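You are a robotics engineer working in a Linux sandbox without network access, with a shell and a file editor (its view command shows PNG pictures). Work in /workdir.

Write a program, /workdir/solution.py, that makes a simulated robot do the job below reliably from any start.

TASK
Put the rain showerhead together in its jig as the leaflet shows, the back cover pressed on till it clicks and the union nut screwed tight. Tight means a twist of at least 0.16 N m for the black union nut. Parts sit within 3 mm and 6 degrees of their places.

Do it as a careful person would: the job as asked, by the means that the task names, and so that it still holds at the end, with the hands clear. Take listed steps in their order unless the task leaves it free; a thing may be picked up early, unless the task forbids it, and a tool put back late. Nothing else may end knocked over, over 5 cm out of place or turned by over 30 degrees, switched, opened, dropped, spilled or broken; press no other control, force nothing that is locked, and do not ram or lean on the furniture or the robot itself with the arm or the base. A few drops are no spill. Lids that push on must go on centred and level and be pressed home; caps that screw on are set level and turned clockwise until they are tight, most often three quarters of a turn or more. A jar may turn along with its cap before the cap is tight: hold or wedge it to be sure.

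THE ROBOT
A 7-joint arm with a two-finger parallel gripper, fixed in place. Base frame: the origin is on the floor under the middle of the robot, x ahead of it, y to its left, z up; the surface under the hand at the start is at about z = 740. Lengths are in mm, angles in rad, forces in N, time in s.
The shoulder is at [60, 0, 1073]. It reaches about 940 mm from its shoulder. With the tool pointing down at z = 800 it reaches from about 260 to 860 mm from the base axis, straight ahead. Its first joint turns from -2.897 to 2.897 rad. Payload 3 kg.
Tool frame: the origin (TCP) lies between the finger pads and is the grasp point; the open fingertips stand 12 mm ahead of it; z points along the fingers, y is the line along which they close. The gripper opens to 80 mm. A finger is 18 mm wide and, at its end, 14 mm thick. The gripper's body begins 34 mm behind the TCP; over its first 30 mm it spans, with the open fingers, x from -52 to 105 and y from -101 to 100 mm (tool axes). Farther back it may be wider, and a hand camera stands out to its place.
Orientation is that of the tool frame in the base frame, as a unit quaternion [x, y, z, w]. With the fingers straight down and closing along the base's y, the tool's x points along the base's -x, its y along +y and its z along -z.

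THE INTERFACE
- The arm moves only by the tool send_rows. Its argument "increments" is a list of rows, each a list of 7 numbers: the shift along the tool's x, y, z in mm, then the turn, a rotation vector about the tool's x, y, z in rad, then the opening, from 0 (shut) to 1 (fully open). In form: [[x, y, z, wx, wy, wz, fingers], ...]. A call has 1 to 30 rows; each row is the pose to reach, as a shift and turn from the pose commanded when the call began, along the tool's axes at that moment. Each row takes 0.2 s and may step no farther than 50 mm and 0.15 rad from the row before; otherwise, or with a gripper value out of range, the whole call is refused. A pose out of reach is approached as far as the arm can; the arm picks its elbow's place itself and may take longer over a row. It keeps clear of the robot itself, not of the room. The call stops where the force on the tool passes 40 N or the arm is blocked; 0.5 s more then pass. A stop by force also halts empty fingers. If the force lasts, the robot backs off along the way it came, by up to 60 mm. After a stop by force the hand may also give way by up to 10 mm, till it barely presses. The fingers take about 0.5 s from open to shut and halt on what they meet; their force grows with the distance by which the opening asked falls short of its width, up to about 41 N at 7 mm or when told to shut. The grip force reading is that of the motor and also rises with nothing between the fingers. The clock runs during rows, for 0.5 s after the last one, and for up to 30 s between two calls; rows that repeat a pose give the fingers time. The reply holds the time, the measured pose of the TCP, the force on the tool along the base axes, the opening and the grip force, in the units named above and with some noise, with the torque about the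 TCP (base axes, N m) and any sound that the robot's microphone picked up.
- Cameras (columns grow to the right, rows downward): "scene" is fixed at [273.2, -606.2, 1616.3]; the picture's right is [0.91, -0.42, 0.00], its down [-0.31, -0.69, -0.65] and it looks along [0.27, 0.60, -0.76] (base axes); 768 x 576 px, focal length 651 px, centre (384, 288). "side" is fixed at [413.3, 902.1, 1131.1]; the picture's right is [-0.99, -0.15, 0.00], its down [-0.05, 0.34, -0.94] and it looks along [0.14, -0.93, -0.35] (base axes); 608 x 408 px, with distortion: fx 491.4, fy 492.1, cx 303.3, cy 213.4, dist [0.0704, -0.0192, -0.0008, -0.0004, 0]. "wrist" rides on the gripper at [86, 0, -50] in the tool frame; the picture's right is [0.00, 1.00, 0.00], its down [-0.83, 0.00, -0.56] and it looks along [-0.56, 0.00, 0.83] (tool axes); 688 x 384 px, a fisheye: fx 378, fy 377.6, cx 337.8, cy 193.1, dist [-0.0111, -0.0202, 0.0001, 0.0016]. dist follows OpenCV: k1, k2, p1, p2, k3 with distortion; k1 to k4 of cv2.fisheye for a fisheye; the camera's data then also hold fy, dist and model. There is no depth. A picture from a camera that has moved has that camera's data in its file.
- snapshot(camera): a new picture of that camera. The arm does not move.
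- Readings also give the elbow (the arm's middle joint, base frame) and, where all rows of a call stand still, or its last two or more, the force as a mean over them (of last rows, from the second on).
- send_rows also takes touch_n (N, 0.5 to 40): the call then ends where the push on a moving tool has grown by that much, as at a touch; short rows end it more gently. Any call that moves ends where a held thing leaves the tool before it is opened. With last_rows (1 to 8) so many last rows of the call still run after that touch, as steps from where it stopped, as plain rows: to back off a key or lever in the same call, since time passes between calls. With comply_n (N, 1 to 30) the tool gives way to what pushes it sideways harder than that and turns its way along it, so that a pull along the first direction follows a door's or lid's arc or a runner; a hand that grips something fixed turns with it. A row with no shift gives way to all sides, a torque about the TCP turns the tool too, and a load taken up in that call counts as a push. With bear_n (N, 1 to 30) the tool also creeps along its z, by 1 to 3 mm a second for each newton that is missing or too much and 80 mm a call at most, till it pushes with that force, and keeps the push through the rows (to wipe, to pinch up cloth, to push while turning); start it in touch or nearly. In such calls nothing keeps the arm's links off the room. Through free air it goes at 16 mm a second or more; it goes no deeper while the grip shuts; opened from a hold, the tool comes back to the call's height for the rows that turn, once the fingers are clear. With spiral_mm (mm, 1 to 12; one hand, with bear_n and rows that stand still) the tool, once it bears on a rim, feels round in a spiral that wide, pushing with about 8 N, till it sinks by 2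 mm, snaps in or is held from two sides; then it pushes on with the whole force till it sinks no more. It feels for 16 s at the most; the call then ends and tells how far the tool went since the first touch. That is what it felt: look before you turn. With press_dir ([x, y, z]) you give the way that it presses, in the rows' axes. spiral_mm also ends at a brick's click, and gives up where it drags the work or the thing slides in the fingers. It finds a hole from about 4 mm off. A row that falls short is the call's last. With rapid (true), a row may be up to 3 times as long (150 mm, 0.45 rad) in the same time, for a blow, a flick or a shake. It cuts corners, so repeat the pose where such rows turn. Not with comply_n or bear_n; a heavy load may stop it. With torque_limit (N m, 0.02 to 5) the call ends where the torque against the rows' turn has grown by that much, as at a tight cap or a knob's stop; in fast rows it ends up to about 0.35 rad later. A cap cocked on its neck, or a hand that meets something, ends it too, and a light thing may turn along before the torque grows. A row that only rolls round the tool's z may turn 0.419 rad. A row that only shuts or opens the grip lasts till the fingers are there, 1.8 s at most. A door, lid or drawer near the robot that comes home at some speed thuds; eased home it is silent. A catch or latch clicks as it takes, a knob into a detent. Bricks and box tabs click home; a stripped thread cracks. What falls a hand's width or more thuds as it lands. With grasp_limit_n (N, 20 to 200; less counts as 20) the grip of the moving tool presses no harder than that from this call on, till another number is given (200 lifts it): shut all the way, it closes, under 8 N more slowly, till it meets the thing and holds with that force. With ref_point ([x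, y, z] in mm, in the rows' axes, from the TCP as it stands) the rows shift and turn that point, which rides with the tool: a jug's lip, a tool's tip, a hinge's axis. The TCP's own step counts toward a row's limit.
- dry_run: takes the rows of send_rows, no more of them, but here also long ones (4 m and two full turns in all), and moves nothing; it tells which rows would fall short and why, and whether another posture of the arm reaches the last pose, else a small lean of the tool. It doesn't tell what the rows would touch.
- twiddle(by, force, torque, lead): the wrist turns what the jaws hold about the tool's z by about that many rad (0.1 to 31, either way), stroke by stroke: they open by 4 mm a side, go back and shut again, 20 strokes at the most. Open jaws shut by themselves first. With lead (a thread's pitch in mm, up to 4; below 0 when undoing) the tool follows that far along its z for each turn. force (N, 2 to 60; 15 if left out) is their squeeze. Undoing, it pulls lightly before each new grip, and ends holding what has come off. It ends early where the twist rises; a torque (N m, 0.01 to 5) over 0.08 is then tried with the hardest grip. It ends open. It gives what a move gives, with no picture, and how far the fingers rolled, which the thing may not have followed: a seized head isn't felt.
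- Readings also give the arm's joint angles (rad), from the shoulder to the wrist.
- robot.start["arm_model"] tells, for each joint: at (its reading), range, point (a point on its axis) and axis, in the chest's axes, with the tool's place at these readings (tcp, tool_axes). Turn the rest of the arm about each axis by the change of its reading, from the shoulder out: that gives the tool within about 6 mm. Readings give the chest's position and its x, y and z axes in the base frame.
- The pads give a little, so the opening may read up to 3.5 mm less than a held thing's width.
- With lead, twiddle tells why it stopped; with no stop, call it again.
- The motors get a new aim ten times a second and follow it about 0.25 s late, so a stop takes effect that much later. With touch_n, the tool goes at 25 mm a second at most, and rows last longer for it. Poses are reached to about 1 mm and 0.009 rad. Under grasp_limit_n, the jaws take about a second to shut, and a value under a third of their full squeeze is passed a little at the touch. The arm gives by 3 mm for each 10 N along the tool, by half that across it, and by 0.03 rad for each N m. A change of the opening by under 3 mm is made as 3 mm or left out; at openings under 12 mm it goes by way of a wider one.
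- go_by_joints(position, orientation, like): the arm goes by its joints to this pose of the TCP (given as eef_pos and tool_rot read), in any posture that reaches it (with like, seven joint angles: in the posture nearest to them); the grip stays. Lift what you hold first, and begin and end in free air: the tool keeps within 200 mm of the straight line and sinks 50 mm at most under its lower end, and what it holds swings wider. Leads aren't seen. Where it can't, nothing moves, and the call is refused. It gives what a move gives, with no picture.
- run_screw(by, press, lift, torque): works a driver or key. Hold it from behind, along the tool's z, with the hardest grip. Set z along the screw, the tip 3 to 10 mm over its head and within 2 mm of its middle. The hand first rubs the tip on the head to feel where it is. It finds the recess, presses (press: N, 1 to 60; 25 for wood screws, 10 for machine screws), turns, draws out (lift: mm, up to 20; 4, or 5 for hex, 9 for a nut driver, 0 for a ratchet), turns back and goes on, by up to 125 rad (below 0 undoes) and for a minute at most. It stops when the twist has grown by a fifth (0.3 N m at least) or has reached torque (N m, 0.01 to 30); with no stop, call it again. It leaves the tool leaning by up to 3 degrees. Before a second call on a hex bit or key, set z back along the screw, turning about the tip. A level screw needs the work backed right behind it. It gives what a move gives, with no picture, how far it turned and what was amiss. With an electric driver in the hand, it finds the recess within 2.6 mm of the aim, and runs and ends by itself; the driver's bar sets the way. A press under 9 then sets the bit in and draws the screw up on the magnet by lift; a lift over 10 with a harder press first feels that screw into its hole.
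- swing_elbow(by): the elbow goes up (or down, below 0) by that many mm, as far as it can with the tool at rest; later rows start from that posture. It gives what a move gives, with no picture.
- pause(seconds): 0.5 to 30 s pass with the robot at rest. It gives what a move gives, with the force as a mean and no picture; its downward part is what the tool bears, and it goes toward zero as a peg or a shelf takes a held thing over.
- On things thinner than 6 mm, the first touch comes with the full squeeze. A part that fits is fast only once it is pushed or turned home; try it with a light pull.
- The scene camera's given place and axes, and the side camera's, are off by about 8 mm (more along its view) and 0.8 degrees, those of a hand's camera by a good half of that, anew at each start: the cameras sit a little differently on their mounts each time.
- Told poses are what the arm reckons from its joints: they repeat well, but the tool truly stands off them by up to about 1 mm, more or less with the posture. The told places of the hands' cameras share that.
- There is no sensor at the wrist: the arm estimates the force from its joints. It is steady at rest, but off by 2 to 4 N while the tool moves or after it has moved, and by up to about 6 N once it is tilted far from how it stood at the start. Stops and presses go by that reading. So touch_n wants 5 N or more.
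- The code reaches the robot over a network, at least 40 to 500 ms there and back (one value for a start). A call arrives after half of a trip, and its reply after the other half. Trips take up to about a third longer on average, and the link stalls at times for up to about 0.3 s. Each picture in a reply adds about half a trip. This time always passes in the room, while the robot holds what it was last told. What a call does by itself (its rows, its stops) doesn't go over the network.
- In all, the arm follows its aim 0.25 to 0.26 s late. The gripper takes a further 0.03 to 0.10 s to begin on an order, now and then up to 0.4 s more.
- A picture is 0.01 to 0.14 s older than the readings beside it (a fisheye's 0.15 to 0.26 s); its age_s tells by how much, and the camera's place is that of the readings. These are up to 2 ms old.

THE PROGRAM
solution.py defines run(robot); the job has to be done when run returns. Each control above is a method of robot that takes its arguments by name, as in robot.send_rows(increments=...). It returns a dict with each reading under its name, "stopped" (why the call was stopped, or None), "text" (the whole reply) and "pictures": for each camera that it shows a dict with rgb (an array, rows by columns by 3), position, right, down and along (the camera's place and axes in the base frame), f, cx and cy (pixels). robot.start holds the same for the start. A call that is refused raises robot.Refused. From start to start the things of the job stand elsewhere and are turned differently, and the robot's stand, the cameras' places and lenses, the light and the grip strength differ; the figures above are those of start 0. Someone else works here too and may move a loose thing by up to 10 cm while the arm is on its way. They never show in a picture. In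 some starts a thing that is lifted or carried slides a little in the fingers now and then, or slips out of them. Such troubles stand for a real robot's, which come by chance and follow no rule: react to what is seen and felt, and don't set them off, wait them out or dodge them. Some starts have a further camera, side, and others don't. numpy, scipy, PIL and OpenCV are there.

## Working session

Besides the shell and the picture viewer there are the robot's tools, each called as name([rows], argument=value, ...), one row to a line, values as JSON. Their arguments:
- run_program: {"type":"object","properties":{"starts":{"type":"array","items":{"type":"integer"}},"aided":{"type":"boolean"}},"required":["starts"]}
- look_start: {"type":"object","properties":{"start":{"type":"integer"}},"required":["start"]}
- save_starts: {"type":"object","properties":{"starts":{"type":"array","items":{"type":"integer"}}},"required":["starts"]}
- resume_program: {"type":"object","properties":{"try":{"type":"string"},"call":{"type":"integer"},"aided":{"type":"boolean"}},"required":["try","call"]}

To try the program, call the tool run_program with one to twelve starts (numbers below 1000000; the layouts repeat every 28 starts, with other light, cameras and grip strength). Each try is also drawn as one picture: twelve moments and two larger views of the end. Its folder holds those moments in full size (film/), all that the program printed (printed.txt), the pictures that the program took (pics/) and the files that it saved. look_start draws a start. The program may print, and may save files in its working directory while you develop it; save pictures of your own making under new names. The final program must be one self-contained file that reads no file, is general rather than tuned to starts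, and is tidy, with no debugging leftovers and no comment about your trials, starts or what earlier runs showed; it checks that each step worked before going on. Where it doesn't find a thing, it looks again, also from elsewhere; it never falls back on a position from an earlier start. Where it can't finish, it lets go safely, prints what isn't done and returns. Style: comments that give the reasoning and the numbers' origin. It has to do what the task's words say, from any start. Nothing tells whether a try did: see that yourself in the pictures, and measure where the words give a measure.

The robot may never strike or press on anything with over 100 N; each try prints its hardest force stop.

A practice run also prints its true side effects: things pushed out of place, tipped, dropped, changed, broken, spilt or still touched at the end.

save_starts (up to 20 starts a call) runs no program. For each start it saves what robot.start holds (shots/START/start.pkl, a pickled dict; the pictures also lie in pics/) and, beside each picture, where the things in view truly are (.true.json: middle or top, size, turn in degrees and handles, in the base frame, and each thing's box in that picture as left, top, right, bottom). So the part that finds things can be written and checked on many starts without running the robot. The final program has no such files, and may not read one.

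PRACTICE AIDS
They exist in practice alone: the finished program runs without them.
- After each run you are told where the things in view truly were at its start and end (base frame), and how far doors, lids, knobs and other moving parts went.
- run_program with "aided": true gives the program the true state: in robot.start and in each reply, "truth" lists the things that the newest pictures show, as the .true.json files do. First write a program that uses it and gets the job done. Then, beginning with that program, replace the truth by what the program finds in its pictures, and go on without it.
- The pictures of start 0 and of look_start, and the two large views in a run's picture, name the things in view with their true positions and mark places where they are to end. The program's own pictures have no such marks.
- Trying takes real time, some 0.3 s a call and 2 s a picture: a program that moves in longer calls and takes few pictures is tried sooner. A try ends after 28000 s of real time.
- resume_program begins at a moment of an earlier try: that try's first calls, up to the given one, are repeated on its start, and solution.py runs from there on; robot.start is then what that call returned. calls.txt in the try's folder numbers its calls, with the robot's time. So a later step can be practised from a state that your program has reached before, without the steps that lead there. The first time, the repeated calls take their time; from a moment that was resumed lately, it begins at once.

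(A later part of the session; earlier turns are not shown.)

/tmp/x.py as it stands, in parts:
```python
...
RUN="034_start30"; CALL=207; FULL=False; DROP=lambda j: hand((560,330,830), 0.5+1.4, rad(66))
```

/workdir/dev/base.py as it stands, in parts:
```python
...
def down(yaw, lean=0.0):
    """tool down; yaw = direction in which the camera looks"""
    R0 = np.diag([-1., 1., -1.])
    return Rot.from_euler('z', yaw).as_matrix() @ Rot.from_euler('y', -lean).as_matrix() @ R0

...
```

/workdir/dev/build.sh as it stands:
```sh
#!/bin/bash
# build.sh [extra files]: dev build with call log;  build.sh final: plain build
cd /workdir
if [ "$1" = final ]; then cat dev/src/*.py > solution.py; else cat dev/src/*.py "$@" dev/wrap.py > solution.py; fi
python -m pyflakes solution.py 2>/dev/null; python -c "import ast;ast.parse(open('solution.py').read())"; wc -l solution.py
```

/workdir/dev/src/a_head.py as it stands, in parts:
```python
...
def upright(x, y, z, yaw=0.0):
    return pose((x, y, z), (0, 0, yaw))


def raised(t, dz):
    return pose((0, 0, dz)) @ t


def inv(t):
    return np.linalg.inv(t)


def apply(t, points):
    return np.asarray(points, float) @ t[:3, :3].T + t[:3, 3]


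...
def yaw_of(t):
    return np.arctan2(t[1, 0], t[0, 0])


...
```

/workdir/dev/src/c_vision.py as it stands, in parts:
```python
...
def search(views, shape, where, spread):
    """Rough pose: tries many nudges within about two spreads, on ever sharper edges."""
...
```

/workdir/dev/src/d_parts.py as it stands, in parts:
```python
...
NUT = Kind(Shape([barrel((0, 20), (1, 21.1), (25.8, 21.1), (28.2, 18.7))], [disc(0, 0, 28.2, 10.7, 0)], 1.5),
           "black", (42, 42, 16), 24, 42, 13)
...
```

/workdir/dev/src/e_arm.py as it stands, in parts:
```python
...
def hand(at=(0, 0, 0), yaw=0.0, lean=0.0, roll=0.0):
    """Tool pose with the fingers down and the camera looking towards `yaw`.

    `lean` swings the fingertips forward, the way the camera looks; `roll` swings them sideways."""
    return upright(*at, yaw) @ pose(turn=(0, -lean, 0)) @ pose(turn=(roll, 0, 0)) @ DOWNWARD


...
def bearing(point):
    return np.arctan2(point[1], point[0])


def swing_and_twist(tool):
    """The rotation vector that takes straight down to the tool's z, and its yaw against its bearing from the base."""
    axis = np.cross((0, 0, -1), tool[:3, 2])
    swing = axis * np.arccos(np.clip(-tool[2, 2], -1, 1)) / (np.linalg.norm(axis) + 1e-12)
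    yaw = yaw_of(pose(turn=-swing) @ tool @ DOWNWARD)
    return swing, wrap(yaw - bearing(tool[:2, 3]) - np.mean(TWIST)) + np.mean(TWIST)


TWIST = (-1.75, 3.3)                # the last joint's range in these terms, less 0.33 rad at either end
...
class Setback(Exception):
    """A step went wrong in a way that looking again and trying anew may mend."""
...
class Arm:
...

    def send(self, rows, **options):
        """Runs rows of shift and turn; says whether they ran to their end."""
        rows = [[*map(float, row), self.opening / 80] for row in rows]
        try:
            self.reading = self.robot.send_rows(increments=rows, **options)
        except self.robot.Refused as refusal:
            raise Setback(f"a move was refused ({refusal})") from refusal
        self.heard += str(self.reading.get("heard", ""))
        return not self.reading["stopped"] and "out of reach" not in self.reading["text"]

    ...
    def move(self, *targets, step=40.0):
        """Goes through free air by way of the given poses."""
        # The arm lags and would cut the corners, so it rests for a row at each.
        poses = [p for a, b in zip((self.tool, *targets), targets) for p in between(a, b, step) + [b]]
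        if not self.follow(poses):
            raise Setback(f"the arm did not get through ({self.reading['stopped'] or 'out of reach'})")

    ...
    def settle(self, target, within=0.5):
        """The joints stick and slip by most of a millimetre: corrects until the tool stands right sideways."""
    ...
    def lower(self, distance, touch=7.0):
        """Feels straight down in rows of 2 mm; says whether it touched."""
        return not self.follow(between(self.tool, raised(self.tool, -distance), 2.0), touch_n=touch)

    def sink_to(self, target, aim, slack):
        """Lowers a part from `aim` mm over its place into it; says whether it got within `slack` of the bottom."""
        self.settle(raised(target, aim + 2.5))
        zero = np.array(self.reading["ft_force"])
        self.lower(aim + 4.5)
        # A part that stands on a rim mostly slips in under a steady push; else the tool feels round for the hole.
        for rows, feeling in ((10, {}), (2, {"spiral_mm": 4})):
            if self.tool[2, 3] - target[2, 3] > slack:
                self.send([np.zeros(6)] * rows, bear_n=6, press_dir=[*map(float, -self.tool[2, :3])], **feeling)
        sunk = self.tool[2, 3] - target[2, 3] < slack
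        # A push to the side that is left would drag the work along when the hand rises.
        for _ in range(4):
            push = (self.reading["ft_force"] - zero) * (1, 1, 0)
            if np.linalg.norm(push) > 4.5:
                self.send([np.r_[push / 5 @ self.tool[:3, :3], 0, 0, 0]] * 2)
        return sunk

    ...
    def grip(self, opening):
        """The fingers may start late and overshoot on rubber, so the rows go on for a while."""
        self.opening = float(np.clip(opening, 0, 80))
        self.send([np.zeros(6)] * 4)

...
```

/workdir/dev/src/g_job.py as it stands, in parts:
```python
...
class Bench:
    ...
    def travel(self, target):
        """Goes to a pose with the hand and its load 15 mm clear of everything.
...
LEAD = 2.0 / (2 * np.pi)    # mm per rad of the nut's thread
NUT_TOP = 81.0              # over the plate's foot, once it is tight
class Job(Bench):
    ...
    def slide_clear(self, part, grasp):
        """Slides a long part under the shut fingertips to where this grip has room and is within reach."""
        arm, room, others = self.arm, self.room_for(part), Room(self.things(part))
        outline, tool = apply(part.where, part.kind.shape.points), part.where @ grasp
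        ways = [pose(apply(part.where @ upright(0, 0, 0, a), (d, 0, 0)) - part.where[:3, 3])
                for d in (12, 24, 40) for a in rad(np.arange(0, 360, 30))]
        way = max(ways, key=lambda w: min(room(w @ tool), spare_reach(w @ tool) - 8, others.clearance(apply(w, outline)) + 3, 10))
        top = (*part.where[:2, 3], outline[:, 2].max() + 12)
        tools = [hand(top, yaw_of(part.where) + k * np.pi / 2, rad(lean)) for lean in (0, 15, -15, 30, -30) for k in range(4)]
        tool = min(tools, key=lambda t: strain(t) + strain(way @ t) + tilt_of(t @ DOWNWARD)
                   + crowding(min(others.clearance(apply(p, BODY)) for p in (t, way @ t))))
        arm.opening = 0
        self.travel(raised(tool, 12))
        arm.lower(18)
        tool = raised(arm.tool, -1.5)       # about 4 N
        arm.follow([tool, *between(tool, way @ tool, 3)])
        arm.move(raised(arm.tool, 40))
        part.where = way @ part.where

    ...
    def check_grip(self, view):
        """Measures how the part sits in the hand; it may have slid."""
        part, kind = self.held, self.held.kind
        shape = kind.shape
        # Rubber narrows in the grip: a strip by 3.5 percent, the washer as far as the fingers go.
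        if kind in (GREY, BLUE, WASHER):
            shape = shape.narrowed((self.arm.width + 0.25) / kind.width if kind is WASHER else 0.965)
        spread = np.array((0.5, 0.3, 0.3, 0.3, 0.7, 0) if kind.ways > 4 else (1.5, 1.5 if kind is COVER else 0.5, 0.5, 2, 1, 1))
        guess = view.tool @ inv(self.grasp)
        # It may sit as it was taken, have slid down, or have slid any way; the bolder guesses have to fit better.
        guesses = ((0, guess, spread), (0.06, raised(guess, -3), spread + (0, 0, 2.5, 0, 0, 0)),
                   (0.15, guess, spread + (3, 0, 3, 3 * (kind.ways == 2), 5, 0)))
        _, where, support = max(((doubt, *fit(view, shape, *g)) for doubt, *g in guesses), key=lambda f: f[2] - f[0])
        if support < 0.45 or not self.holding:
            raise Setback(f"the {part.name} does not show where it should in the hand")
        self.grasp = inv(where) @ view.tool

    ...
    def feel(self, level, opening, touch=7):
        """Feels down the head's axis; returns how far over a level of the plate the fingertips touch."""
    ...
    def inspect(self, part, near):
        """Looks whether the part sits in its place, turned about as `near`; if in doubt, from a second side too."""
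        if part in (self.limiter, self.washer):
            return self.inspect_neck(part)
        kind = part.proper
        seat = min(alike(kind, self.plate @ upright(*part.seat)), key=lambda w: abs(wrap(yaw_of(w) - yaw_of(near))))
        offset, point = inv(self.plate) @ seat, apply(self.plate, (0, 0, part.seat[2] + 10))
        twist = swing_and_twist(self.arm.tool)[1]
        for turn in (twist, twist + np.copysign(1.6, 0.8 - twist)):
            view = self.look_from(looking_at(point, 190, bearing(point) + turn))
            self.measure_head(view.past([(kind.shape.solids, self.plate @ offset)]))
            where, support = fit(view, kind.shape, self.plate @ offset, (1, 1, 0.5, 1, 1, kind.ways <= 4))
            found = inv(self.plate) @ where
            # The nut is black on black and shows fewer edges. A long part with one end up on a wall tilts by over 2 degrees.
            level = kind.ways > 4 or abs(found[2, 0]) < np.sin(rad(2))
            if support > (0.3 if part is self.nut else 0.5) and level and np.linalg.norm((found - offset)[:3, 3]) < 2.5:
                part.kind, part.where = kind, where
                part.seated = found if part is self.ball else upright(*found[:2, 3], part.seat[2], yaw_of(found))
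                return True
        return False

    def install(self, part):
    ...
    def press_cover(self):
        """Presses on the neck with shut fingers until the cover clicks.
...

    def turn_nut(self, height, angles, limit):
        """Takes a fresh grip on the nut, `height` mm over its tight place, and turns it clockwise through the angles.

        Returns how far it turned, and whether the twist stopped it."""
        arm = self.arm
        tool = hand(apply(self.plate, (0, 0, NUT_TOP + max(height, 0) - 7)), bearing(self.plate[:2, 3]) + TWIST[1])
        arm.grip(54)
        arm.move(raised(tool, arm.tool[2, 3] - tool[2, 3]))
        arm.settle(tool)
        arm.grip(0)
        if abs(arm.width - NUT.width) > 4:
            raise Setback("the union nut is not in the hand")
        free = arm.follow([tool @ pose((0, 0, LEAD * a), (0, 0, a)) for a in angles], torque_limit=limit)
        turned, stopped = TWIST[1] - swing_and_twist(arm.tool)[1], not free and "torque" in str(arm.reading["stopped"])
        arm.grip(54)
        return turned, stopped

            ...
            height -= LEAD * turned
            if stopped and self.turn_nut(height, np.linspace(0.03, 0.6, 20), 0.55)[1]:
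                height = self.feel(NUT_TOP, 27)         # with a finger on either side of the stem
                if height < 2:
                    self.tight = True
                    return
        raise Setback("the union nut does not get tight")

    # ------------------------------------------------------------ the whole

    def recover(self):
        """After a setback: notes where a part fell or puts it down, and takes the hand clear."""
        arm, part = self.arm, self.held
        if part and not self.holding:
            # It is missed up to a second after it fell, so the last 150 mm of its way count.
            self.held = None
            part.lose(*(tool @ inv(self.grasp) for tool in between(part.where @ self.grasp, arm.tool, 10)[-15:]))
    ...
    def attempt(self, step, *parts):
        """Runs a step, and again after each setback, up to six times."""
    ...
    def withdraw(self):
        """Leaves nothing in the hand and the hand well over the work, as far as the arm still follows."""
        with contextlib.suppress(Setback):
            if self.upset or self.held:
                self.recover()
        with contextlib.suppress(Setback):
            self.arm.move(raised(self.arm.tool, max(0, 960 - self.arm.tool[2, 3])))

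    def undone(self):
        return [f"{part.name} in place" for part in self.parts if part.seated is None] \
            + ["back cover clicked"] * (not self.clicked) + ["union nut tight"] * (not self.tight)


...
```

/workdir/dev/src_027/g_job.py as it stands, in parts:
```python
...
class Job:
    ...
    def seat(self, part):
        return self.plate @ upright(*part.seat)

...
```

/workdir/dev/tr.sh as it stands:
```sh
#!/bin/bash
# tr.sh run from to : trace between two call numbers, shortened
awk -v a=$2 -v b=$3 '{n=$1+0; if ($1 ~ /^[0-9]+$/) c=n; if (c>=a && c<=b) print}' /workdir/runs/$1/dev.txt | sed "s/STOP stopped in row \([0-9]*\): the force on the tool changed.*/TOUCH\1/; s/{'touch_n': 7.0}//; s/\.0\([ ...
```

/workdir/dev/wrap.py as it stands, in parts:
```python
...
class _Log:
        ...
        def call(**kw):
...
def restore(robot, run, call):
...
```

```bash
cd /workdir/dev; ./tr.sh 049_start55 114 150 200; echo ...; ./tr.sh 049_start55 210 304 200
```

```text
 114 t=255 move<let_go<put n=5 p=[642.5,-95.7,841.7] F=[-0.2,0.5,0] w=34.1/0.0 
114 inspect spreader
 115 t=257 move<travel<look_from n=7 p=[621.8,-95.2,887] F=[0.1,0.8,0] w=34.1/0.2 
 116 FIT measure_head s=0.80 d=[-0.2 0.3 0.0 -0.0 0.0 0.1] 
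 116 FIT inspect s=0.97 d=[0.4 -0.5 -0.2 -0.1 0.2 -0.3] est [643.1,-96.1,774.4] true white [643,-95,774] -91.0 0 [769,779]
 seated [-0.5 -0.4 19.0 -0.0 -0.0 -90.3]
116 take back cover
116 plan back cover
 plan: part [835.7 -384.1 740.0 0.0 0.0 -61.2] grasp [0.0 0.0 44.6 6.3 -23.4 29.6] twist -0.11 reach 18
 117 t=262 move<travel<look_from n=14 p=[802.7,-363.2,872.7] F=[-0.2,0.4,-2.5] w=47.0/0.0 
 118 FIT follow_up s=0.93 d=[-2.7 0.1 0.2 -0.0 0.0 0] est [834.5,-381.7,766.2] true shower [834,-381,766] -61.0 0 [740,793]
 119 t=265 move<travel<look_from n=7 p=[834.2,-381.6,820.9] F=[0.3,0.1,-0.3] w=47.0/0.0 
 120 FIT follow_up s=0.80 d=[-0.3 0.5 0.3 -0.0 0.0 0.1] est [834.8,-381.2,766.5] true shower [834,-381,766] -61.0 0 [740,793]
 121 t=267 move<settle<take n=2 p=[834.8,-380.4,799.3] F=[-0.4,0.3,0] w=47.0/0.1 
 122 t=269 lower<take n=7 p=[834.6,-381,785.1] F=[1.5,0.2,1] w=47.0/0.0 
 123 t=271 grip<take n=4 p=[834.6,-381,785.2] F=[0.9,0.4,1.2] w=33.6/35.7 
123 put back cover
 124 t=276 move<travel<put n=20 p=[681.5,-154.2,860.2] F=[1.5,-0.6,-1.5] w=33.6/35.8 
 125 t=278 move<travel<put n=7 p=[642.9,-95.3,835.1] F=[0.4,0.4,-1] w=33.6/35.9 
 126 FIT check_grip s=0.75 d=[-0.1 0.7 -0.3 -0.0 0.1 0.1] est [643,-95.4,816.4] true shower [643,-94,817] 0.0 0 [790,844]
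 126 FIT check_grip s=0.75 d=[-0.1 0.5 2.7 0.0 0.1 0] est [642.9,-95.5,816.3] true shower [643,-94,817] 0.0 0 [790,844]
 126 FIT check_grip s=0.88 d=[-0.1 0.0 -0.5 0.3 0.1 0] est [642.9,-96.2,816.2] true shower [643,-94,817] 0.0 0 [790,844]
 127 t=280 move<settle<sink_to n=2 p=[642.4,-95.2,814] F=[1.6,0.1,0.5] w=33.6/36.0 
 128 t=282 lower<sink_to<put n=5 p=[642.9,-94.9,806.5] F=[0,-0.2,2.2] w=33.6/36.0 TOUCH5
 129 t=284 grip<let_go<put n=4 p=[642.2,-95.3,806.3] F=[0.5,0.5,1.6] w=41.6/0.1 
 130 t=286 move<let_go<put n=5 p=[642,-95.7,866] F=[0.2,0.1,-1.4] w=41.6/0.1 
130 inspect back cover
 131 t=288 move<travel<look_from n=9 p=[624.2,-105.4,880] F=[0.7,1,0] w=41.6/0.1 
 132 FIT measure_head s=0.00 d=[-0.0 0.0 0.0 0.0 0.0 -0] 
 132 FIT inspect s=0.87 d=[0.6 0.7 -0.3 -0.0 0.2 -0] est [643.3,-94.9,787.7] true shower [643,-94,789] 0.0 0 [762,815]
 seated [0.7 -0.6 11.5 -0.0 -0.0 -90]
 133 t=292 move<travel<press_cover n=11 p=[642.9,-94.6,839.8] F=[-0.6,0.4,0] w=0.0/27.4 
 134 t=294 move<settle<press_cover n=2 p=[641.9,-94.2,833.2] F=[-0.2,0.7,0.2] w=0.0/28.3 
 135 t=295 lower<press_cover n=5 p=[642,-94.3,827.5] F=[-1.3,1.3,1] w=0.0/27.9 TOUCH5
 136 t=297 press<press_cover n=3 p=[642.2,-94.3,827.4] F=[-2.2,1.5,4.5] w=0.0/28.0 
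 137 t=298 press<press_cover n=3 p=[642.1,-94.4,827.4] F=[-1.1,2,6.4] w=0.0/27.5 
 138 t=300 press<press_cover n=3 p=[641.9,-94.3,827.4] F=[-0.7,1,8.4] w=0.0/28.0 
 139 t=301 press<press_cover n=3 p=[642,-94.2,827.3] F=[-1.6,1,12.5] w=0.0/28.1 
 140 t=303 press<press_cover n=3 p=[641.8,-94.2,827.3] F=[-0.5,1.4,14.4] w=0.0/28.1 
 141 t=304 press<press_cover n=3 p=[641.9,-94.4,827.2] F=[-1.5,1.7,18.6] w=0.0/28.4 
 142 t=306 press<press_cover n=3 p=[641.9,-94.2,827.2] F=[-1.1,0.7,20.3] w=0.0/28.0 
 143 t=307 press<press_cover n=3 p=[641.7,-94.3,826.3] F=[-1.6,0.3,22.8] w=0.0/28.0 snap 
 144 t=308 press<press_cover n=3 p=[641.6,-94.3,826.3] F=[0.1,1.1,24.5] w=0.0/28.1 
 145 t=310 press<press_cover n=3 p=[641.7,-94.3,826.3] F=[-1.5,1.4,28.9] w=0.0/28.3 
 146 t=312 press<press_cover n=5 p=[641.8,-94.5,827.3] F=[-0.3,1.1,0] w=0.0/27.6 
 147 t=313 move<press_cover n=2 p=[642.2,-94.6,857.8] F=[0.8,1.7,0.3] w=0.0/27.7 
147 take flow limiter
147 plan flow limiter
 plan: part [597.2 -234.8 740.0 0.0 0.0 90] grasp [0.0 0.0 17.0 0.0 0.0 0] twist 1.95 reach 209
 148 t=318 move<travel<look_from n=19 p=[596.5,-234.4,851.7] F=[0.5,0.8,1.5] w=32.0/0.1 
 149 FIT follow_up s=0.85 d=[0.5 1.9 -0.2 -0.0 -0.0 0] est [595.3,-234.3,745.8] true green [596,-233,746] -176.0 0 [740,752]
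 150 t=321 move<travel<look_from n=7 p=[594.7,-233.6,791.1] F=[1.3,1.3,0.8] w=32.0/0.1 
...
 210 t=449 move<travel<look_from n=7 p=[494,-333.1,800.9] F=[-0.5,0.4,0.2] w=55.0/0.1 
 211 FIT follow_up s=0.97 d=[-0.3 -0.2 0.2 -0.0 0.0 -0] est [493.7,-334,754.4] true black [494,-333,754] 124.0 0 [740,768]
 212 t=450 move<settle<take n=2 p=[493.1,-333.2,778.6] F=[-0.1,1.8,-0.4] w=55.0/0.1 
 213 t=453 lower<take n=7 p=[494,-333.8,766.1] F=[0.7,0.3,0.4] w=55.0/0.0 
 214 t=455 grip<take n=4 p=[493.9,-333.8,766.1] F=[0.7,0.3,0.3] w=40.6/36.0 
214 put union nut
 215 t=460 move<travel<put n=20 p=[598.9,-163.9,835.5] F=[0.2,0.6,-0.9] w=40.6/36.3 
 216 t=462 move<travel<put n=11 p=[641.3,-95.1,891.2] F=[-0.3,0.4,0.4] w=40.6/36.4 
 217 FIT check_grip s=0.90 d=[-0.2 0.2 -0.2 -0.2 -0.0 -0] est [641.2,-95.6,879.3] true black [641,-94,879] 154.0 1 [865,894]
 217 FIT check_grip s=0.90 d=[-0.2 0.2 2.8 -0.2 0.0 -0] est [641.3,-95.6,879.2] true black [641,-94,879] 154.0 1 [865,894]
 217 FIT check_grip s=0.90 d=[-0.2 0.2 -0.2 -0.2 0.1 -0] est [641.3,-95.6,879.2] true black [641,-94,879] 154.0 1 [865,894]
 217 FIT measure_head s=0.84 d=[0.4 -0.5 0.0 0.0 0.0 -0.3] 
 218 t=464 move<settle<sink_to n=2 p=[642.2,-96.7,857.5] F=[0.1,-0.5,1.1] w=40.6/36.4 
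 219 t=468 lower<sink_to<put n=11 p=[642.6,-95.6,837] F=[-0.4,2.9,2.2] w=40.3/35.6 
 220 t=469 grip<let_go<put n=4 p=[642.4,-97,836] F=[0.6,0.8,1.3] w=50.3/0.0 
 221 t=471 move<let_go<put n=5 p=[641.9,-96,896.1] F=[-0.4,1.1,-0.4] w=50.3/0.1 
221 inspect union nut
 222 t=473 move<travel<look_from n=6 p=[620.2,-102.2,928.5] F=[-0.3,0.5,-1.6] w=50.3/0.0 
 223 FIT measure_head s=0.89 d=[-0.6 0.5 -0.1 -0.0 -0.0 0.3] 
 223 FIT inspect s=0.51 d=[1.1 0.6 0.3 0.0 0.3 0] est [641.9,-95.7,826] true black [643,-94,825] 152.0 0 [811,839]
 seated [0.9 -0.9 61.0 0.0 0.0 -75]
223 tighten_nut
 224 t=479 move<travel<tighten_nut n=20 p=[635.1,-98.5,900] F=[-1.1,0.4,-0.8] w=54.2/0.0 
 225 t=482 move<travel<tighten_nut n=10 p=[639.6,-95.7,871.4] F=[-0.6,-0.1,0.9] w=54.2/0.1 
 226 t=483 grip<turn_nut<tighten_nut n=4 p=[639.6,-95.7,871.5] F=[-0.7,-0.1,0.9] w=54.2/0.0 
 227 t=484 move<turn_nut<tighten_nut n=2 p=[639.6,-95.7,871.5] F=[-0.7,-0.1,1] w=54.2/0.1 
 228 t=486 move<settle<turn_nut n=2 p=[640.9,-96.3,833] F=[-1.5,0.2,0.9] w=54.2/0.0 
 229 t=487 move<settle<turn_nut n=2 p=[640.9,-95.9,833.1] F=[-0.9,-0.8,1.3] w=54.2/0.0 
 230 t=488 move<settle<turn_nut n=2 p=[639.6,-96.1,833.4] F=[-0.2,-0.2,0.5] w=54.2/0.0 
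 231 t=490 grip<turn_nut<tighten_nut n=4 p=[640.2,-95.1,833.1] F=[-0.9,2.8,0.8] w=41.4/36.0 
 232 t=495 turn_nut<tighten_nut n=20 {'torque_limit': 0.35} p=[643,-93.8,833.6] F=[6.8,7.6,1.1] w=41.4/36.3 
 233 t=500 turn_nut<tighten_nut n=20 {'torque_limit': 0.35} p=[642.3,-97.3,834.1] F=[12.3,6,3.5] w=41.4/35.9 pop 
 234 t=503 turn_nut<tighten_nut n=10 {'torque_limit': 0.35} p=[641.2,-97.8,833.2] F=[14.5,0.9,6.5] w=41.4/35.9 
 235 t=506 grip<turn_nut<tighten_nut n=4 p=[641.4,-97.8,833.2] F=[0.9,-0.1,0.6] w=54.4/0.1 
 236 t=507 grip<turn_nut<tighten_nut n=4 p=[641.4,-97.8,833.2] F=[1,-0.1,0.6] w=54.4/0.1 
 237 t=512 move<turn_nut<tighten_nut n=20 p=[634.5,-97.5,826.6] F=[0.3,1.8,0.4] w=54.4/0.0 
 238 t=517 move<turn_nut<tighten_nut n=20 p=[639.8,-96.7,833.9] F=[-0.5,0.8,-1.1] w=54.4/0.1 
 239 t=519 move<turn_nut<tighten_nut n=4 p=[640,-95.2,832.9] F=[0.6,1.8,0.6] w=54.4/0.0 
 240 t=520 move<settle<turn_nut n=2 p=[640.3,-95.8,831.6] F=[0.9,1.9,1] w=54.4/0.1 
 241 t=522 grip<turn_nut<tighten_nut n=4 p=[640.4,-95.3,831.7] F=[-1,4,0.8] w=41.3/36.3 
 242 t=527 turn_nut<tighten_nut n=20 {'torque_limit': 0.35} p=[642.3,-94.5,831.8] F=[4.2,4.6,0.4] w=41.3/35.7 
 243 t=532 turn_nut<tighten_nut n=20 {'torque_limit': 0.35} p=[642.7,-97,832.1] F=[11.2,4,2.9] w=41.3/36.3 
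 244 t=535 turn_nut<tighten_nut n=10 {'torque_limit': 0.35} p=[641.1,-97.2,832] F=[13.6,2.5,6.5] w=41.3/36.1 
 245 t=537 grip<turn_nut<tighten_nut n=4 p=[641.4,-97.2,831.8] F=[0.4,1.4,0.4] w=54.2/0.1 
 246 t=539 grip<turn_nut<tighten_nut n=4 p=[641.4,-97.2,831.8] F=[0.5,1.4,0.5] w=54.2/0.0 
 247 t=544 move<turn_nut<tighten_nut n=20 p=[634.7,-97.5,825.9] F=[0.3,0.8,-0.1] w=54.2/0.0 
 248 t=548 move<turn_nut<tighten_nut n=20 p=[640.3,-95.9,832] F=[0.6,1.2,-0.3] w=54.2/0.0 
 249 t=550 move<turn_nut<tighten_nut n=4 p=[640,-96.1,832.1] F=[0.6,1.1,-0.8] w=54.2/0.1 
 250 t=551 move<settle<turn_nut n=2 p=[640.8,-95.6,829.6] F=[0,0.4,-0.2] w=54.2/0.1 
 251 t=553 move<settle<turn_nut n=2 p=[639.9,-96.3,830.1] F=[0.3,1.2,-0.8] w=54.2/0.2 
 252 t=554 grip<turn_nut<tighten_nut n=4 p=[639.9,-95.2,829.9] F=[1.9,3.6,-0.5] w=40.6/35.9 
 253 t=559 turn_nut<tighten_nut n=20 {'torque_limit': 0.35} p=[642.4,-94.5,830] F=[5.4,4.7,1.4] w=40.6/36.0 
 254 t=564 turn_nut<tighten_nut n=20 {'torque_limit': 0.35} p=[642.2,-96.8,830.4] F=[10.2,4.4,2.7] w=40.3/35.3 
 255 t=567 turn_nut<tighten_nut n=10 {'torque_limit': 0.35} p=[641.4,-97.2,829.9] F=[13.3,3.4,5.1] w=40.3/34.9 
 256 t=570 grip<turn_nut<tighten_nut n=4 p=[641.7,-97.2,829.7] F=[-0.3,1.8,-0.2] w=54.2/0.0 
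 257 t=571 grip<turn_nut<tighten_nut n=4 p=[641.7,-97.2,829.7] F=[-0.4,1.8,-0.2] w=54.2/0.1 
 258 t=576 move<turn_nut<tighten_nut n=20 p=[635.3,-97.2,824.9] F=[-1.1,0.8,1.1] w=54.2/0.0 
 259 t=581 move<turn_nut<tighten_nut n=20 p=[639.9,-97.2,829.8] F=[-0.7,1.7,-1] w=54.2/0.1 
 260 t=583 move<turn_nut<tighten_nut n=4 p=[640,-95,829.6] F=[-0.6,1.1,-0.1] w=54.2/0.0 
 261 t=584 move<settle<turn_nut n=2 p=[640.6,-95.7,828.4] F=[-0.9,1.3,0.5] w=54.2/0.0 
 262 t=586 grip<turn_nut<tighten_nut n=4 p=[640.6,-95.2,828.6] F=[-0.4,3.9,-0.1] w=41.4/35.6 
 263 t=592 turn_nut<tighten_nut n=20 {'torque_limit': 0.35} p=[642,-94.8,828.8] F=[7.2,6.7,0.2] w=41.4/35.8 
 264 t=597 turn_nut<tighten_nut n=20 {'torque_limit': 0.35} p=[642.5,-96.9,828.9] F=[11,5.6,3.9] w=41.4/36.1 
 265 t=600 turn_nut<tighten_nut n=10 {'torque_limit': 0.35} p=[641.6,-96.9,828.8] F=[13.5,4.1,7] w=41.4/35.4 
 266 t=603 grip<turn_nut<tighten_nut n=4 p=[641.8,-96.9,828.7] F=[-1,2.1,-0.4] w=54.4/0.1 
 267 t=604 grip<turn_nut<tighten_nut n=4 p=[641.8,-96.9,828.7] F=[-0.9,2,-0.3] w=54.4/0.0 
 268 t=609 move<turn_nut<tighten_nut n=20 p=[634.7,-97,823.3] F=[0.4,1.1,-0.7] w=54.4/0.0 
 269 t=614 move<turn_nut<tighten_nut n=20 p=[640.6,-96.5,828.9] F=[-1.2,1.6,-0.2] w=54.4/0.1 
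 270 t=616 move<turn_nut<tighten_nut n=4 p=[640.3,-95.7,828.5] F=[-0.4,0.4,-1.1] w=54.4/0.0 
 271 t=617 move<settle<turn_nut n=2 p=[640,-95.3,826.5] F=[0.2,1.2,-0.4] w=54.4/0.1 
 272 t=618 move<settle<turn_nut n=2 p=[640.5,-96.4,826.5] F=[-0.3,2.2,-0.6] w=54.4/0.1 
 273 t=620 grip<turn_nut<tighten_nut n=4 p=[640.5,-95.4,826.7] F=[0.8,4.7,-1] w=41.3/36.3 
 274 t=625 turn_nut<tighten_nut n=20 {'torque_limit': 0.35} p=[642.4,-94.6,826.8] F=[5,5.7,1.1] w=41.3/35.6 
 275 t=630 turn_nut<tighten_nut n=20 {'torque_limit': 0.35} p=[642.3,-96.7,827.2] F=[12.1,5,1.2] w=41.3/36.1 
 276 t=633 turn_nut<tighten_nut n=10 {'torque_limit': 0.35} p=[641.7,-96.9,826.9] F=[13.7,1.6,4.9] w=41.3/36.3 
 277 t=635 grip<turn_nut<tighten_nut n=4 p=[641.9,-96.9,826.8] F=[0.4,-0.2,0.4] w=54.2/0.1 
 278 t=636 grip<turn_nut<tighten_nut n=4 p=[641.9,-96.8,826.8] F=[0.4,-0.2,0.3] w=54.2/0.1 
 279 t=641 move<turn_nut<tighten_nut n=20 p=[635,-98,821.7] F=[-0.2,-1,0.3] w=54.2/0.0 
 280 t=646 move<turn_nut<tighten_nut n=20 p=[640.1,-95.3,827.2] F=[0.2,0.4,-1.3] w=54.2/0.1 
 281 t=648 move<turn_nut<tighten_nut n=4 p=[640,-96.8,826.6] F=[-0.8,0.2,0.1] w=54.2/0.2 
 282 t=649 move<settle<turn_nut n=2 p=[639.6,-96.1,825.7] F=[-1,-0.2,-0.4] w=54.2/0.1 
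 283 t=651 grip<turn_nut<tighten_nut n=4 p=[640.2,-95.3,825.6] F=[-1.5,1.7,-0.5] w=41.3/35.8 
 284 t=658 turn_nut<tighten_nut n=20 {'torque_limit': 0.35} p=[642.7,-93.9,825.8] F=[6.7,7.1,2.9] w=41.3/36.1 
 285 t=662 turn_nut<tighten_nut n=20 {'torque_limit': 0.35} p=[637.7,-94.9,825.2] F=[0,1.9,0.4] w=40.2/32.1 STOP stopped in row 16: the torque grew by the amount asked; the commanded pose is now the m
 286 t=664 grip<turn_nut<tighten_nut n=4 p=[638.1,-95.6,825.3] F=[-0.1,0.9,0.6] w=54.2/0.0 
 287 t=666 grip<turn_nut<tighten_nut n=4 p=[638.1,-95.6,825.4] F=[-0.1,0.9,0.6] w=54.2/0.0 
 288 t=670 move<turn_nut<tighten_nut n=20 p=[639.7,-96,824.8] F=[-0.3,1,-0.7] w=54.2/0.1 
 289 t=674 move<turn_nut<tighten_nut n=10 p=[639.7,-95.4,825.5] F=[0.4,0.9,-0.4] w=54.2/0.1 
 290 t=675 move<settle<turn_nut n=2 p=[640.1,-96.5,825.7] F=[0.8,1.5,-0.3] w=54.2/0.1 
 291 t=676 grip<turn_nut<tighten_nut n=4 p=[640.2,-95.5,825.8] F=[-0.8,3.7,0.8] w=41.3/36.1 
 292 t=680 turn_nut<tighten_nut n=20 {'torque_limit': 0.55} p=[640.2,-94.7,825.1] F=[-1,1.5,1.1] w=40.3/32.2 STOP stopped in row 10: the torque grew by the amount asked; the commanded pose is now the 
 293 t=682 grip<turn_nut<tighten_nut n=4 p=[640.2,-94.7,825.1] F=[-0.7,0.9,0.8] w=54.2/0.1 
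293 feel
 294 t=683 move<feel<tighten_nut n=2 p=[640.6,-96.1,858.7] F=[-1.3,-0.4,-0.6] w=54.2/0.0 
 295 t=685 grip<feel<tighten_nut n=4 p=[640.6,-96,858.5] F=[-1.3,-0.5,-0.6] w=27.4/0.1 
 296 t=688 lower<feel<tighten_nut n=9 {'touch_n': 7} p=[641.1,-96.1,842.7] F=[-2.1,0.9,0.8] w=27.4/0.1 TOUCH9
 297 t=689 move<feel<tighten_nut n=2 p=[639.1,-96,858.6] F=[-1.2,0.8,-1.7] w=27.4/0.0 
 -> -1.7
 298 t=694 move<travel<press_cover n=20 p=[640.6,-96,883.5] F=[0.6,0.5,-2.7] w=18.5/35.7 
 299 t=697 move<travel<press_cover n=10 p=[640.5,-94.8,877.9] F=[1.4,0.7,-1.9] w=18.5/35.8 
 300 t=698 move<settle<press_cover n=2 p=[640.9,-95.4,871.7] F=[0.6,0.4,-2.6] w=18.5/36.1 
 301 t=700 lower<press_cover n=5 p=[641.5,-95.4,863.2] F=[0.2,0.9,0.6] w=18.5/36.2 
 302 t=702 press<press_cover n=3 p=[641.1,-95.4,863.1] F=[0.7,1.8,4.5] w=18.5/35.8 
 303 t=703 press<press_cover n=3 p=[641.1,-95.3,863] F=[-0.4,0,6.8] w=18.5/36.1 
 304 t=704 press<press_cover n=3 p=[641,-95.3,863] F=[0.4,0.6,10.5] w=18.5/35.8 
```

```bash
cd /workdir/dev; cat mkx.sh; cat x5.py | head -50; python - <<'E'
import glob,re,numpy as np
for d in sorted(glob.glob('/workdir/runs/034*')+glob.glob('/workdir/runs/04[789]*')):
    T=open(d+'/dev.txt').read().splitlines()
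    F=[eval(re.search(r'F=(\[.*?\])',l)[1]) for l in T if re.match(r'\s+\d+ t=\d+ turn_nut<',l)]
    F=np.array(F); cs=[l for i,l in enumerate(T) if l.startswith('   seated') and ' 11.5 ' in l]
    print(d[-11:], 'lat max %.1f'%np.hypot(F[:,0],F[:,1]).max(), 'Fz %.1f %.1f'%(F[:,2].min(),F[:,2].max()), len(F), cs[-1][10:22], end=' | ')
    if d[-1] in '13579': print()
E
```

```text
#!/bin/bash
# mkx.sh file "python config"
cd /workdir/dev; (cat $1; echo; echo "$2") > /tmp/x.py; ./build.sh /tmp/x.py

def run(robot):
    job = restore(robot, RUN, CALL); arm = job.arm
    part = job.held
    def truth():
        r = robot.snapshot(camera="scene")
        return [(t['name'], t['centre'], t['yaw'], t['tilt']) for t in r['truth'] if part.name.split()[0] in t['name'] or part.name.split()[-1] in t['name']]
    job.travel(DROP(job))
    arm.grip(80); arm.grip(80)
    arm.move(raised(arm.tool, 25)); arm.grip(0)
    print('dropped', truth(), arm.heard)
    job.upset = True
    try:
        job.attempt(job.install, part)
        if FULL: job.assemble()
    except Stuck as reason:
        print(f"Stopping: {reason}.")
    job.withdraw()
    print(job.undone())
FULL = False
def over(j, x, y, z, yaw, roll=0):
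    return min((j.plate @ upright(x, y, z, rad(yaw)) @ pose(turn=(rad(roll), 0, 0)) @ upright(0, 0, 0, k * np.pi / 2 * (1 if j.held.kind.ways != 2 else 2)) @ j.grasp for k in range(4)), key=strain)
034_start20 lat max 4.9 Fz -4.6 2.1 19 [-0.1 -0.3 1 | 034_start21 lat max 10.5 Fz -2.4 2.6 17 [-0.0 -0.8 1 | 
034_start28 lat max 6.4 Fz 1.6 6.6 17 [0.1 -0.3 11 | 034_start29 lat max 4.6 Fz -0.3 5.7 17 [0.1 0.0 11. | 
034_start30 lat max 10.1 Fz -0.8 4.6 17 [0.2 -0.3 11 | 034_start31 lat max 7.8 Fz 0.0 3.8 18 [-0.4 -0.2 1 | 
034_start32 lat max 4.7 Fz -0.7 5.9 17 [-0.1 -0.3 1 | 034_start33 lat max 10.1 Fz 0.3 4.7 17 [0.5 -0.4 11 | 
047_start34 lat max 9.3 Fz 0.4 4.5 17 [0.2 0.3 11. | 047_start35 lat max 12.4 Fz -0.9 6.7 18 [0.1 0.1 11. | 
047_start36 lat max 4.6 Fz -0.5 4.6 18 [-0.2 -0.5 1 | 047_start37 lat max 5.9 Fz -0.9 2.9 17 [-0.1 0.7 11 | 
047_start38 lat max 11.0 Fz 0.7 7.0 17 [0.6 1.8 11. | 047_start39 lat max 2.2 Fz -2.4 4.5 18 [-0.2 0.1 11 | 
047_start40 lat max 15.2 Fz 0.7 7.2 17 [-0.6 0.6 11 | 047_start41 lat max 6.1 Fz -0.8 5.8 16 [-0.3 -0.5 1 | 
048_start39 lat max 10.6 Fz 0.2 4.2 17 [-0.8 0.4 11 | 
048_start40 lat max 6.8 Fz 0.3 8.0 17 [-0.0 -0.7 1 | 048_start42 lat max 5.3 Fz -2.5 2.8 17 [-0.0 -0.3 1 | 048_start43 lat max 3.4 Fz -1.4 2.9 17 [-0.1 0.7 11 | 
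048_start44 lat max 6.9 Fz -0.8 4.4 17 [-0.2 -0.2 1 | 048_start45 lat max 8.1 Fz -1.9 2.4 17 [0.3 -0.0 11 | 
048_start46 lat max 9.2 Fz -0.5 12.4 17 [0.4 0.2 11. | 048_start47 lat max 3.4 Fz -3.4 4.8 17 [0.1 -0.3 11 | 
049_start48 lat max 6.5 Fz -0.4 3.6 17 [-0.5 -0.1 1 | 049_start49 lat max 4.0 Fz -1.6 4.0 16 [-0.0 -0.2 1 | 
049_start50 lat max 5.9 Fz -3.0 1.9 17 [-0.6 -0.4 1 | 049_start51 lat max 3.8 Fz -2.1 5.0 17 [-0.2 0.7 11 | 
049_start52 lat max 3.7 Fz -1.4 4.7 17 [0.3 1.1 11. | 049_start53 lat max 6.2 Fz 0.2 7.7 16 [-0.1 -0.3 1 | 
049_start54 lat max 5.5 Fz -1.4 3.4 17 [-0.3 -0.4 1 | 049_start55 lat max 14.5 Fz 0.2 7.0 18 [0.7 -0.6 11 | 
```

```bash
cd /workdir/dev; ./tr.sh 049_start48 118 135 210; echo; grep -n "STOP.*force" /workdir/runs/049_start49/dev.txt | cut -c1-260;  ./tr.sh 049_start49 40 48 200
```

```text
 118 FIT follow_up s=0.86 d=[0.8 -0.3 0.2 0.0 0.0 -0.1] est [858.4,-87.6,766.2] true shower [857,-88,766] 133.0 0 [740,793]
 119 t=247 move<travel<look_from n=7 p=[857.9,-88.5,818.6] F=[-0.9,-0.3,0.4] w=47.2/0.1 
 120 FIT follow_up s=0.82 d=[-0.1 -0.0 0.1 0.0 0.0 0.1] est [858.3,-87.5,766.3] true shower [857,-88,766] 133.0 0 [740,793]
 121 t=249 move<settle<take n=2 p=[857.2,-88.1,796.2] F=[-0.5,-0.2,0.6] w=47.2/0.0 
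 122 t=250 move<settle<take n=2 p=[857.2,-87.9,797.9] F=[-0.7,-0.1,0] w=47.2/0.0 
 123 t=252 lower<take n=8 p=[857.5,-87.6,783.3] F=[-0.9,0.3,-0.9] w=47.2/0.1 
 124 t=254 grip<take n=4 p=[857.6,-87.6,783.4] F=[-1,0.7,-0.2] w=32.8/31.4 
124 put back cover
 125 t=259 move<travel<put n=20 p=[781.6,18.4,913.7] F=[-1,0.4,-1.1] w=30.0/30.9 
 126 t=263 move<travel<put n=17 p=[643.7,206.7,832.3] F=[-2,-0.1,-0.7] w=30.0/31.1 
 127 FIT check_grip s=0.24 d=[0.5 0.7 -0.1 0.8 0.1 0.1] est [645.4,207.5,814.6] true shower [648,208,796] 180.0 0 [769,823]
 127 FIT check_grip s=0.27 d=[0.1 -1.6 -6.5 -5.5 -0.1 0.3] est [644.9,208,805.1] true shower [648,208,796] 180.0 0 [769,823]
 127 FIT check_grip s=0.32 d=[0.1 1.1 -1.9 2.7 8.7 0.4] est [648.9,207,812.5] true shower [648,208,796] 180.0 0 [769,823]
127 SETBACK in put: the back cover does not show where it should in the hand
127 recover
 128 t=264 recover<assemble n=1 p=[643.5,206.6,851.6] F=[-0.9,-0.1,-1] w=30.0/31.3 
128 set_down back cover
 129 t=266 move<travel<set_down n=20 p=[637.9,262.5,852.1] F=[0.1,-0.3,0] w=0.0/21.8 STOP stopped in row 6: the held thing left the tool; the commanded pose is now the measured one 
129 SETBACK in set_down: the arm did not get through (stopped in row 6: the held thing left the tool; the commanded pose is now the measured one)
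129 SETBACK in recover: the arm did not get through (stopped in row 6: the held thing left the tool; the commanded pose is now the measured one)
129 recover
 130 t=268 grip<recover n=4 p=[637.9,262.6,852.3] F=[0.2,-0.8,0] w=6.1/0.1 
 131 t=269 recover<assemble n=2 p=[637.6,262.5,901.7] F=[-0.7,0,-0.4] w=6.1/0.1 
131 take back cover
131 track_down back cover
 132 t=272 move<travel<look_from n=12 p=[663.6,294.5,971.6] F=[-0.6,-0.8,-0.3] w=80.0/0.2 
133 clues back cover
 -> ['[630.7 244.6 740.0 -0.0 0.0 12.5]','[708.7 151.3 740.0 0.0 -0.0 -1.1]','[649.6 246.6 740.0 -0.0 -0.0 9.7]']
133 examine back cover
 134 t=278 move<travel<look_from n=16 p=[614.5,283.4,860.7] F=[-0.5,-2.1,0] w=80.0/0.1 

29:   36 t=100 lower<slide_clear<approach n=9 {'touch_n': 7.0} p=[780.2, -0.6, 767.5] F=[-3.2, 0.4, 1.2] Mz=0.02 w=0.0/31.3  STOP stopped in row 9: the force on the tool changed by as much as was asked; the commanded pos 
41:   46 t=119 grip<take<install n=4  p=[772.5, 33.0, 762.0] F=[-1.0, 0.7, 0.9] Mz=-0.16 w=12.4/0.2  STOP stopped in row 1: the force on the tool passed its limit at 40 N (the readings are from af 
66:   63 t=164 lower<slide_clear<approach n=9 {'touch_n': 7.0} p=[776.8, -10.6, 767.4] F=[-2.8, 1.2, -0.2] Mz=-0.02 w=0.0/29.8  STOP stopped in row 9: the force on the tool changed by as much as was asked; the commanded pos 
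77:   71 t=187 lower<slide_clear<approach n=9 {'touch_n': 7.0} p=[779.9, -45.6, 767.3] F=[-3.3, 1.3, 0.6] Mz=-0.04 w=0.0/31.9  STOP stopped in row 9: the force on the tool changed by as much as was asked; the commanded pos 
88:   79 t=208 lower<slide_clear<approach n=9 {'touch_n': 7.0} p=[773.4, -54.8, 767.4] F=[-5.1, -0.9, 4.7] Mz=-0.01 w=0.0/32.4  STOP stopped in row 9: the force on the tool changed by as much as was asked; the commanded pos 
107:   92 t=236 lower<sink_to<put n=6 {'touch_n': 7.0} p=[618.4, -138.3, 778.5] F=[-4.1, 2.3, -0.4] Mz=-0.16 w=8.5/42.4  STOP stopped in row 6: the force on the tool changed by as much as was asked; the commanded pos 
132:   107 t=260 lower<sink_to<put n=6 {'touch_n': 7.0} p=[706.7, -94.5, 775.3] F=[-4.4, 1.5, -0.2] Mz=-0.21 w=8.5/42.6  STOP stopped in row 6: the force on the tool changed by as much as was asked; the commanded pos 
162:   127 t=288 lower<sink_to<put n=6 {'touch_n': 7.0} p=[667.3, -114.9, 773.4] F=[-1.6, -0.8, 1.1] Mz=-0.1 w=8.7/42.2  STOP stopped in row 6: the force on the tool changed by as much as was asked; the commanded pos 
189:   144 t=313 lower<sink_to<put n=6 {'touch_n': 7.0} p=[580.6, -93.6, 775.7] F=[-1.3, -1.4, 0.1] Mz=-0.19 w=8.5/42.0  STOP stopped in row 6: the force on the tool changed by as much as was asked; the commanded pos 
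253:   186 t=382 lower<press_cover<attempt n=5 {'touch_n': 7.0} p=[643.2, -93.0, 827.8] F=[-0.9, -2.0, 3.0] Mz=-0.23 w=0.0/30.8  STOP stopped in row 4: the force on the tool changed by as much as was asked; the commanded pos 
288:   214 t=422 lower<sink_to<put n=5 {'touch_n': 7.0} p=[643.0, -93.2, 826.8] F=[-3.6, 0.2, 1.0] Mz=-0.1 w=17.7/42.1  STOP stopped in row 5: the force on the tool changed by as much as was asked; the commanded pos 
298:   221 t=434 lower<feel<<genexpr> n=9 {'touch_n': 7} p=[642.9, -93.4, 826.5] F=[-1.4, 2.0, 1.3] Mz=-0.1 w=0.0/32.4  STOP stopped in row 9: the force on the tool changed by as much as was asked; the commanded pos 
320:   234 t=455 lower<sink_to<put n=5 {'touch_n': 7.0} p=[643.6, -92.6, 826.7] F=[-2.2, -0.1, 1.7] Mz=-0.05 w=15.2/5.3  STOP stopped in row 5: the force on the tool changed by as much as was asked; the commanded pos 
330:   241 t=467 lower<feel<<genexpr> n=9 {'touch_n': 7} p=[643.0, -93.6, 826.7] F=[-4.2, 0.1, 0.9] Mz=-0.28 w=0.0/31.8  STOP stopped in row 9: the force on the tool changed by as much as was asked; the commanded pos 
352:   254 t=487 lower<sink_to<put n=6 {'touch_n': 7.0} p=[642.5, -93.1, 856.4] F=[-2.1, -0.3, -0.3] Mz=-0.03 w=18.4/42.0  STOP stopped in row 5: the force on the tool changed by as much as was asked; the commanded pos 
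446:   333 t=692 lower<feel<tighten_nut n=9 {'touch_n': 7} p=[642.7, -93.1, 844.1] F=[-2.0, 0.1, 0.4] Mz=-0.17 w=27.4/0.0  STOP stopped in row 9: the force on the tool changed by as much as was asked; the commanded pos 
 40 FIT follow_up s=0.87 d=[-0.8 0.4 -0.5 0.0 0.0 -0] est [773.9,-9.3,746.9] true blue [774,-11,747] 92.0 0 [740,755]
 41 t=114 move<travel<look_from n=7 p=[773.1,33.2,796] F=[-2.8,0.8,-0.5] w=17.9/0.0 
 42 FIT follow_up s=0.87 d=[0.2 -0.2 0.2 0.0 0.0 0] est [773.7,-9.5,747] true blue [774,-11,747] 92.0 0 [740,755]
 43 t=115 move<settle<take n=2 p=[771.5,33.7,775] F=[-1,0.1,0] w=17.9/0.2 
 44 t=116 move<settle<take n=2 p=[772.1,33.7,775] F=[-2.2,-1.5,-0.2] w=17.9/0.1 
 45 t=118 lower<take n=7 p=[772.9,33.7,762.1] F=[-0.9,1.6,2.6] w=17.9/0.1 
 46 t=119 grip<take n=4 p=[772.5,33,762] F=[-1,0.7,0.9] w=12.4/0.2 STOP stopped in row 1: the force on the tool passed its limit at 40 N (the readings are from af 
46 SETBACK in take: the blue strip 3 is not in the hand
46 recover
 47 t=120 grip<recover n=4 p=[772.6,33.7,762.3] F=[-2.3,2.2,0.2] w=18.4/0.0 
 48 t=122 recover<assemble n=2 p=[772.7,33.4,812.3] F=[-1.2,1.2,0.4] w=18.4/0.1 
48 take blue strip 3
48 track_down blue strip 3
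```

```bash
cd /workdir/dev; rm -rf src_049; cp -r src src_049; python - <<'E'
def rep(a,b):
    global s
    assert s.count(a)==1,a
    s=s.replace(a,b)
s=open('src/e_arm.py').read()
rep("""    def send(self, rows, **options):
""","""    def side_push(self, zero):
        \"\"\"The level part of the force on the tool, counted from the reading `zero`, along the tool's axes.\"\"\"
        return np.subtract(self.reading["ft_force"], zero["ft_force"]) * (1, 1, 0) @ self.tool[:3, :3]

    def send(self, rows, **options):
""")
rep("""        zero = np.array(self.reading["ft_force"])
        self.lower(aim + 4.5)
""","""        zero = self.reading
        self.lower(aim + 4.5)
""")
rep("""            push = (self.reading["ft_force"] - zero) * (1, 1, 0)
            if np.linalg.norm(push) > 4.5:
                self.send([np.r_[push / 5 @ self.tool[:3, :3], 0, 0, 0]] * 2)
""","""            if np.linalg.norm(self.side_push(zero)) > 4.5:
                self.send([np.r_[self.side_push(zero) / 5, 0, 0, 0]] * 2)
""")
open('src/e_arm.py','w').write(s)

s=open('src/g_job.py').read()
i,j=s.index("    def turn_nut("),s.index("    # ------------------------------------------------------------ the whole")
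s=s[:i]+'''    def turn_nut(self, height, calls, step, limit):
        """Takes a fresh grip on the nut, `height` mm over its tight place, and turns it clockwise by 0.5 rad a call.

        A grip off the thread's axis drags the hand round in a circle, and some 14 N to the side lever the cover off.
        So the hand gives way before each call, and the middle of its circle is the axis from then on.
        Returns how far it turned, and whether the twist reached the limit."""
        arm = self.arm
        tool = hand(apply(self.plate, (0, 0, NUT_TOP + max(height, 0) - 7)), bearing(self.plate[:2, 3]) + TWIST[1])
        arm.grip(54)
        arm.move(raised(tool, arm.tool[2, 3] - tool[2, 3]))
        arm.settle(tool)
        zero = arm.reading
        arm.grip(0)
        if abs(arm.width - NUT.width) > 4:
            raise Setback("the union nut is not in the hand")
        circle, stopped = [], False
        while len(circle) < calls and self.clicked and not stopped:
            way = arm.side_push(zero) / 4       # mm, at about 4 N per mm
            arm.send([np.r_[way + (0, 0, LEAD * a), 0, 0, a] for a in np.arange(step, 0.501, step)], torque_limit=limit)
            circle.append(arm.tool[:3, 3])
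            stopped = bool(arm.reading["stopped"]) or arm.reading["moment"][2] - zero["moment"][2] > limit
        turned = TWIST[1] - swing_and_twist(arm.tool)[1]
        arm.grip(54)
        if not self.clicked:
            raise Setback("the back cover has sprung off")
        if turned > 4:
            self.plate = upright(*np.mean(circle, 0)[:2], self.plate[2, 3], yaw_of(self.plate))
        return turned, stopped

    def tighten_nut(self):
        """Turns the nut in strokes of 5 rad, all that the last joint allows, till it resists twice running and is down.

        The twist reading is off by up to 0.15 N m and its noise can end a stroke, so a stop counts only
        if a short, slow stroke then meets 0.55 N m: well over the 0.16 N m asked for, and harmless to the thread."""
        self.press_cover()
        axis = apply(self.plate, (0, 0, NUT_TOP + 40))
        self.arm.opening = 54
        self.travel(hand(axis, bearing(axis) + TWIST[1]))
        height = self.nut.seat[2] + 28 - NUT_TOP
        for _ in range(10):
            turned, stopped = self.turn_nut(height, 10, 0.1, 0.35)
            height -= LEAD * turned
            if stopped and self.turn_nut(height, 1, 0.025, 0.55)[1]:
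                height = self.feel(NUT_TOP, 27)         # with a finger on either side of the stem
                if height < 2:
                    self.tight = True
                    return
        raise Setback("the union nut does not get tight")

'''+s[j:]
rep("""        arm.opening = 0
        self.travel(raised(tool, 12))
        arm.settle(raised(tool, 5), 0.6)
""","""        self.travel(raised(tool, 12))
        arm.grip(0)
        arm.settle(raised(tool, 5), 0.6)
""")
rep("""                part.seated = found if part is self.ball else upright(*found[:2, 3], part.seat[2], yaw_of(found))
""","""                part.seated = found if part is self.ball else upright(*found[:2, 3], part.seat[2], yaw_of(found))
                if part is self.cover:      # from now on it stands in for the plate, which it hides
                    self.plate, part.seated = self.plate @ part.seated @ inv(offset), offset
""")
rep("""        # It may sit as it was taken, have slid down, or have slid any way; the bolder guesses have to fit better.
        guesses = ((0, guess, spread), (0.06, raised(guess, -3), spread + (0, 0, 2.5, 0, 0, 0)),
                   (0.15, guess, spread + (3, 0, 3, 3 * (kind.ways == 2), 5, 0)))
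""","""        # It may sit as it was taken, have slid down as far as the pads reach, or have slid any way.
        # The bolder guesses have to fit better.
        guesses = [(0, guess, spread)]
        for drop in np.arange(0, max(shape.points[:, 2].max() - kind.tips - 3, 1), 6):
            guesses += [(0.06, raised(guess, -drop - 3), spread + (0, 0, 2.5, 0, 0, 0)),
                        (0.15, raised(guess, -drop), spread + (3, 0, 3, 3 * (kind.ways == 2), 5, 0))]
""")
open('src/g_job.py','w').write(s)
E
cat > x6.py <<'E'

def run(robot):
    job = restore(robot, RUN, CALL); arm = job.arm
    PREP(job)
    try:
        job.attempt(job.tighten_nut); job.attempt(job.press_cover)
    except Stuck as reason:
        print(f"Stopping: {reason}.")
    POST(job)
    job.withdraw()
    print(job.undone())
PREP = POST = lambda j: None
def overtwist(j):
    for lim in (0.6, 0.9, 1.3, 2):
        print(lim, j.turn_nut(0, 1, 0.025, lim), j.arm.heard)
E
./mkx.sh x6.py 'RUN="049_start55"; CALL=223; POST=overtwist'
```

```text
1679 solution.py
```

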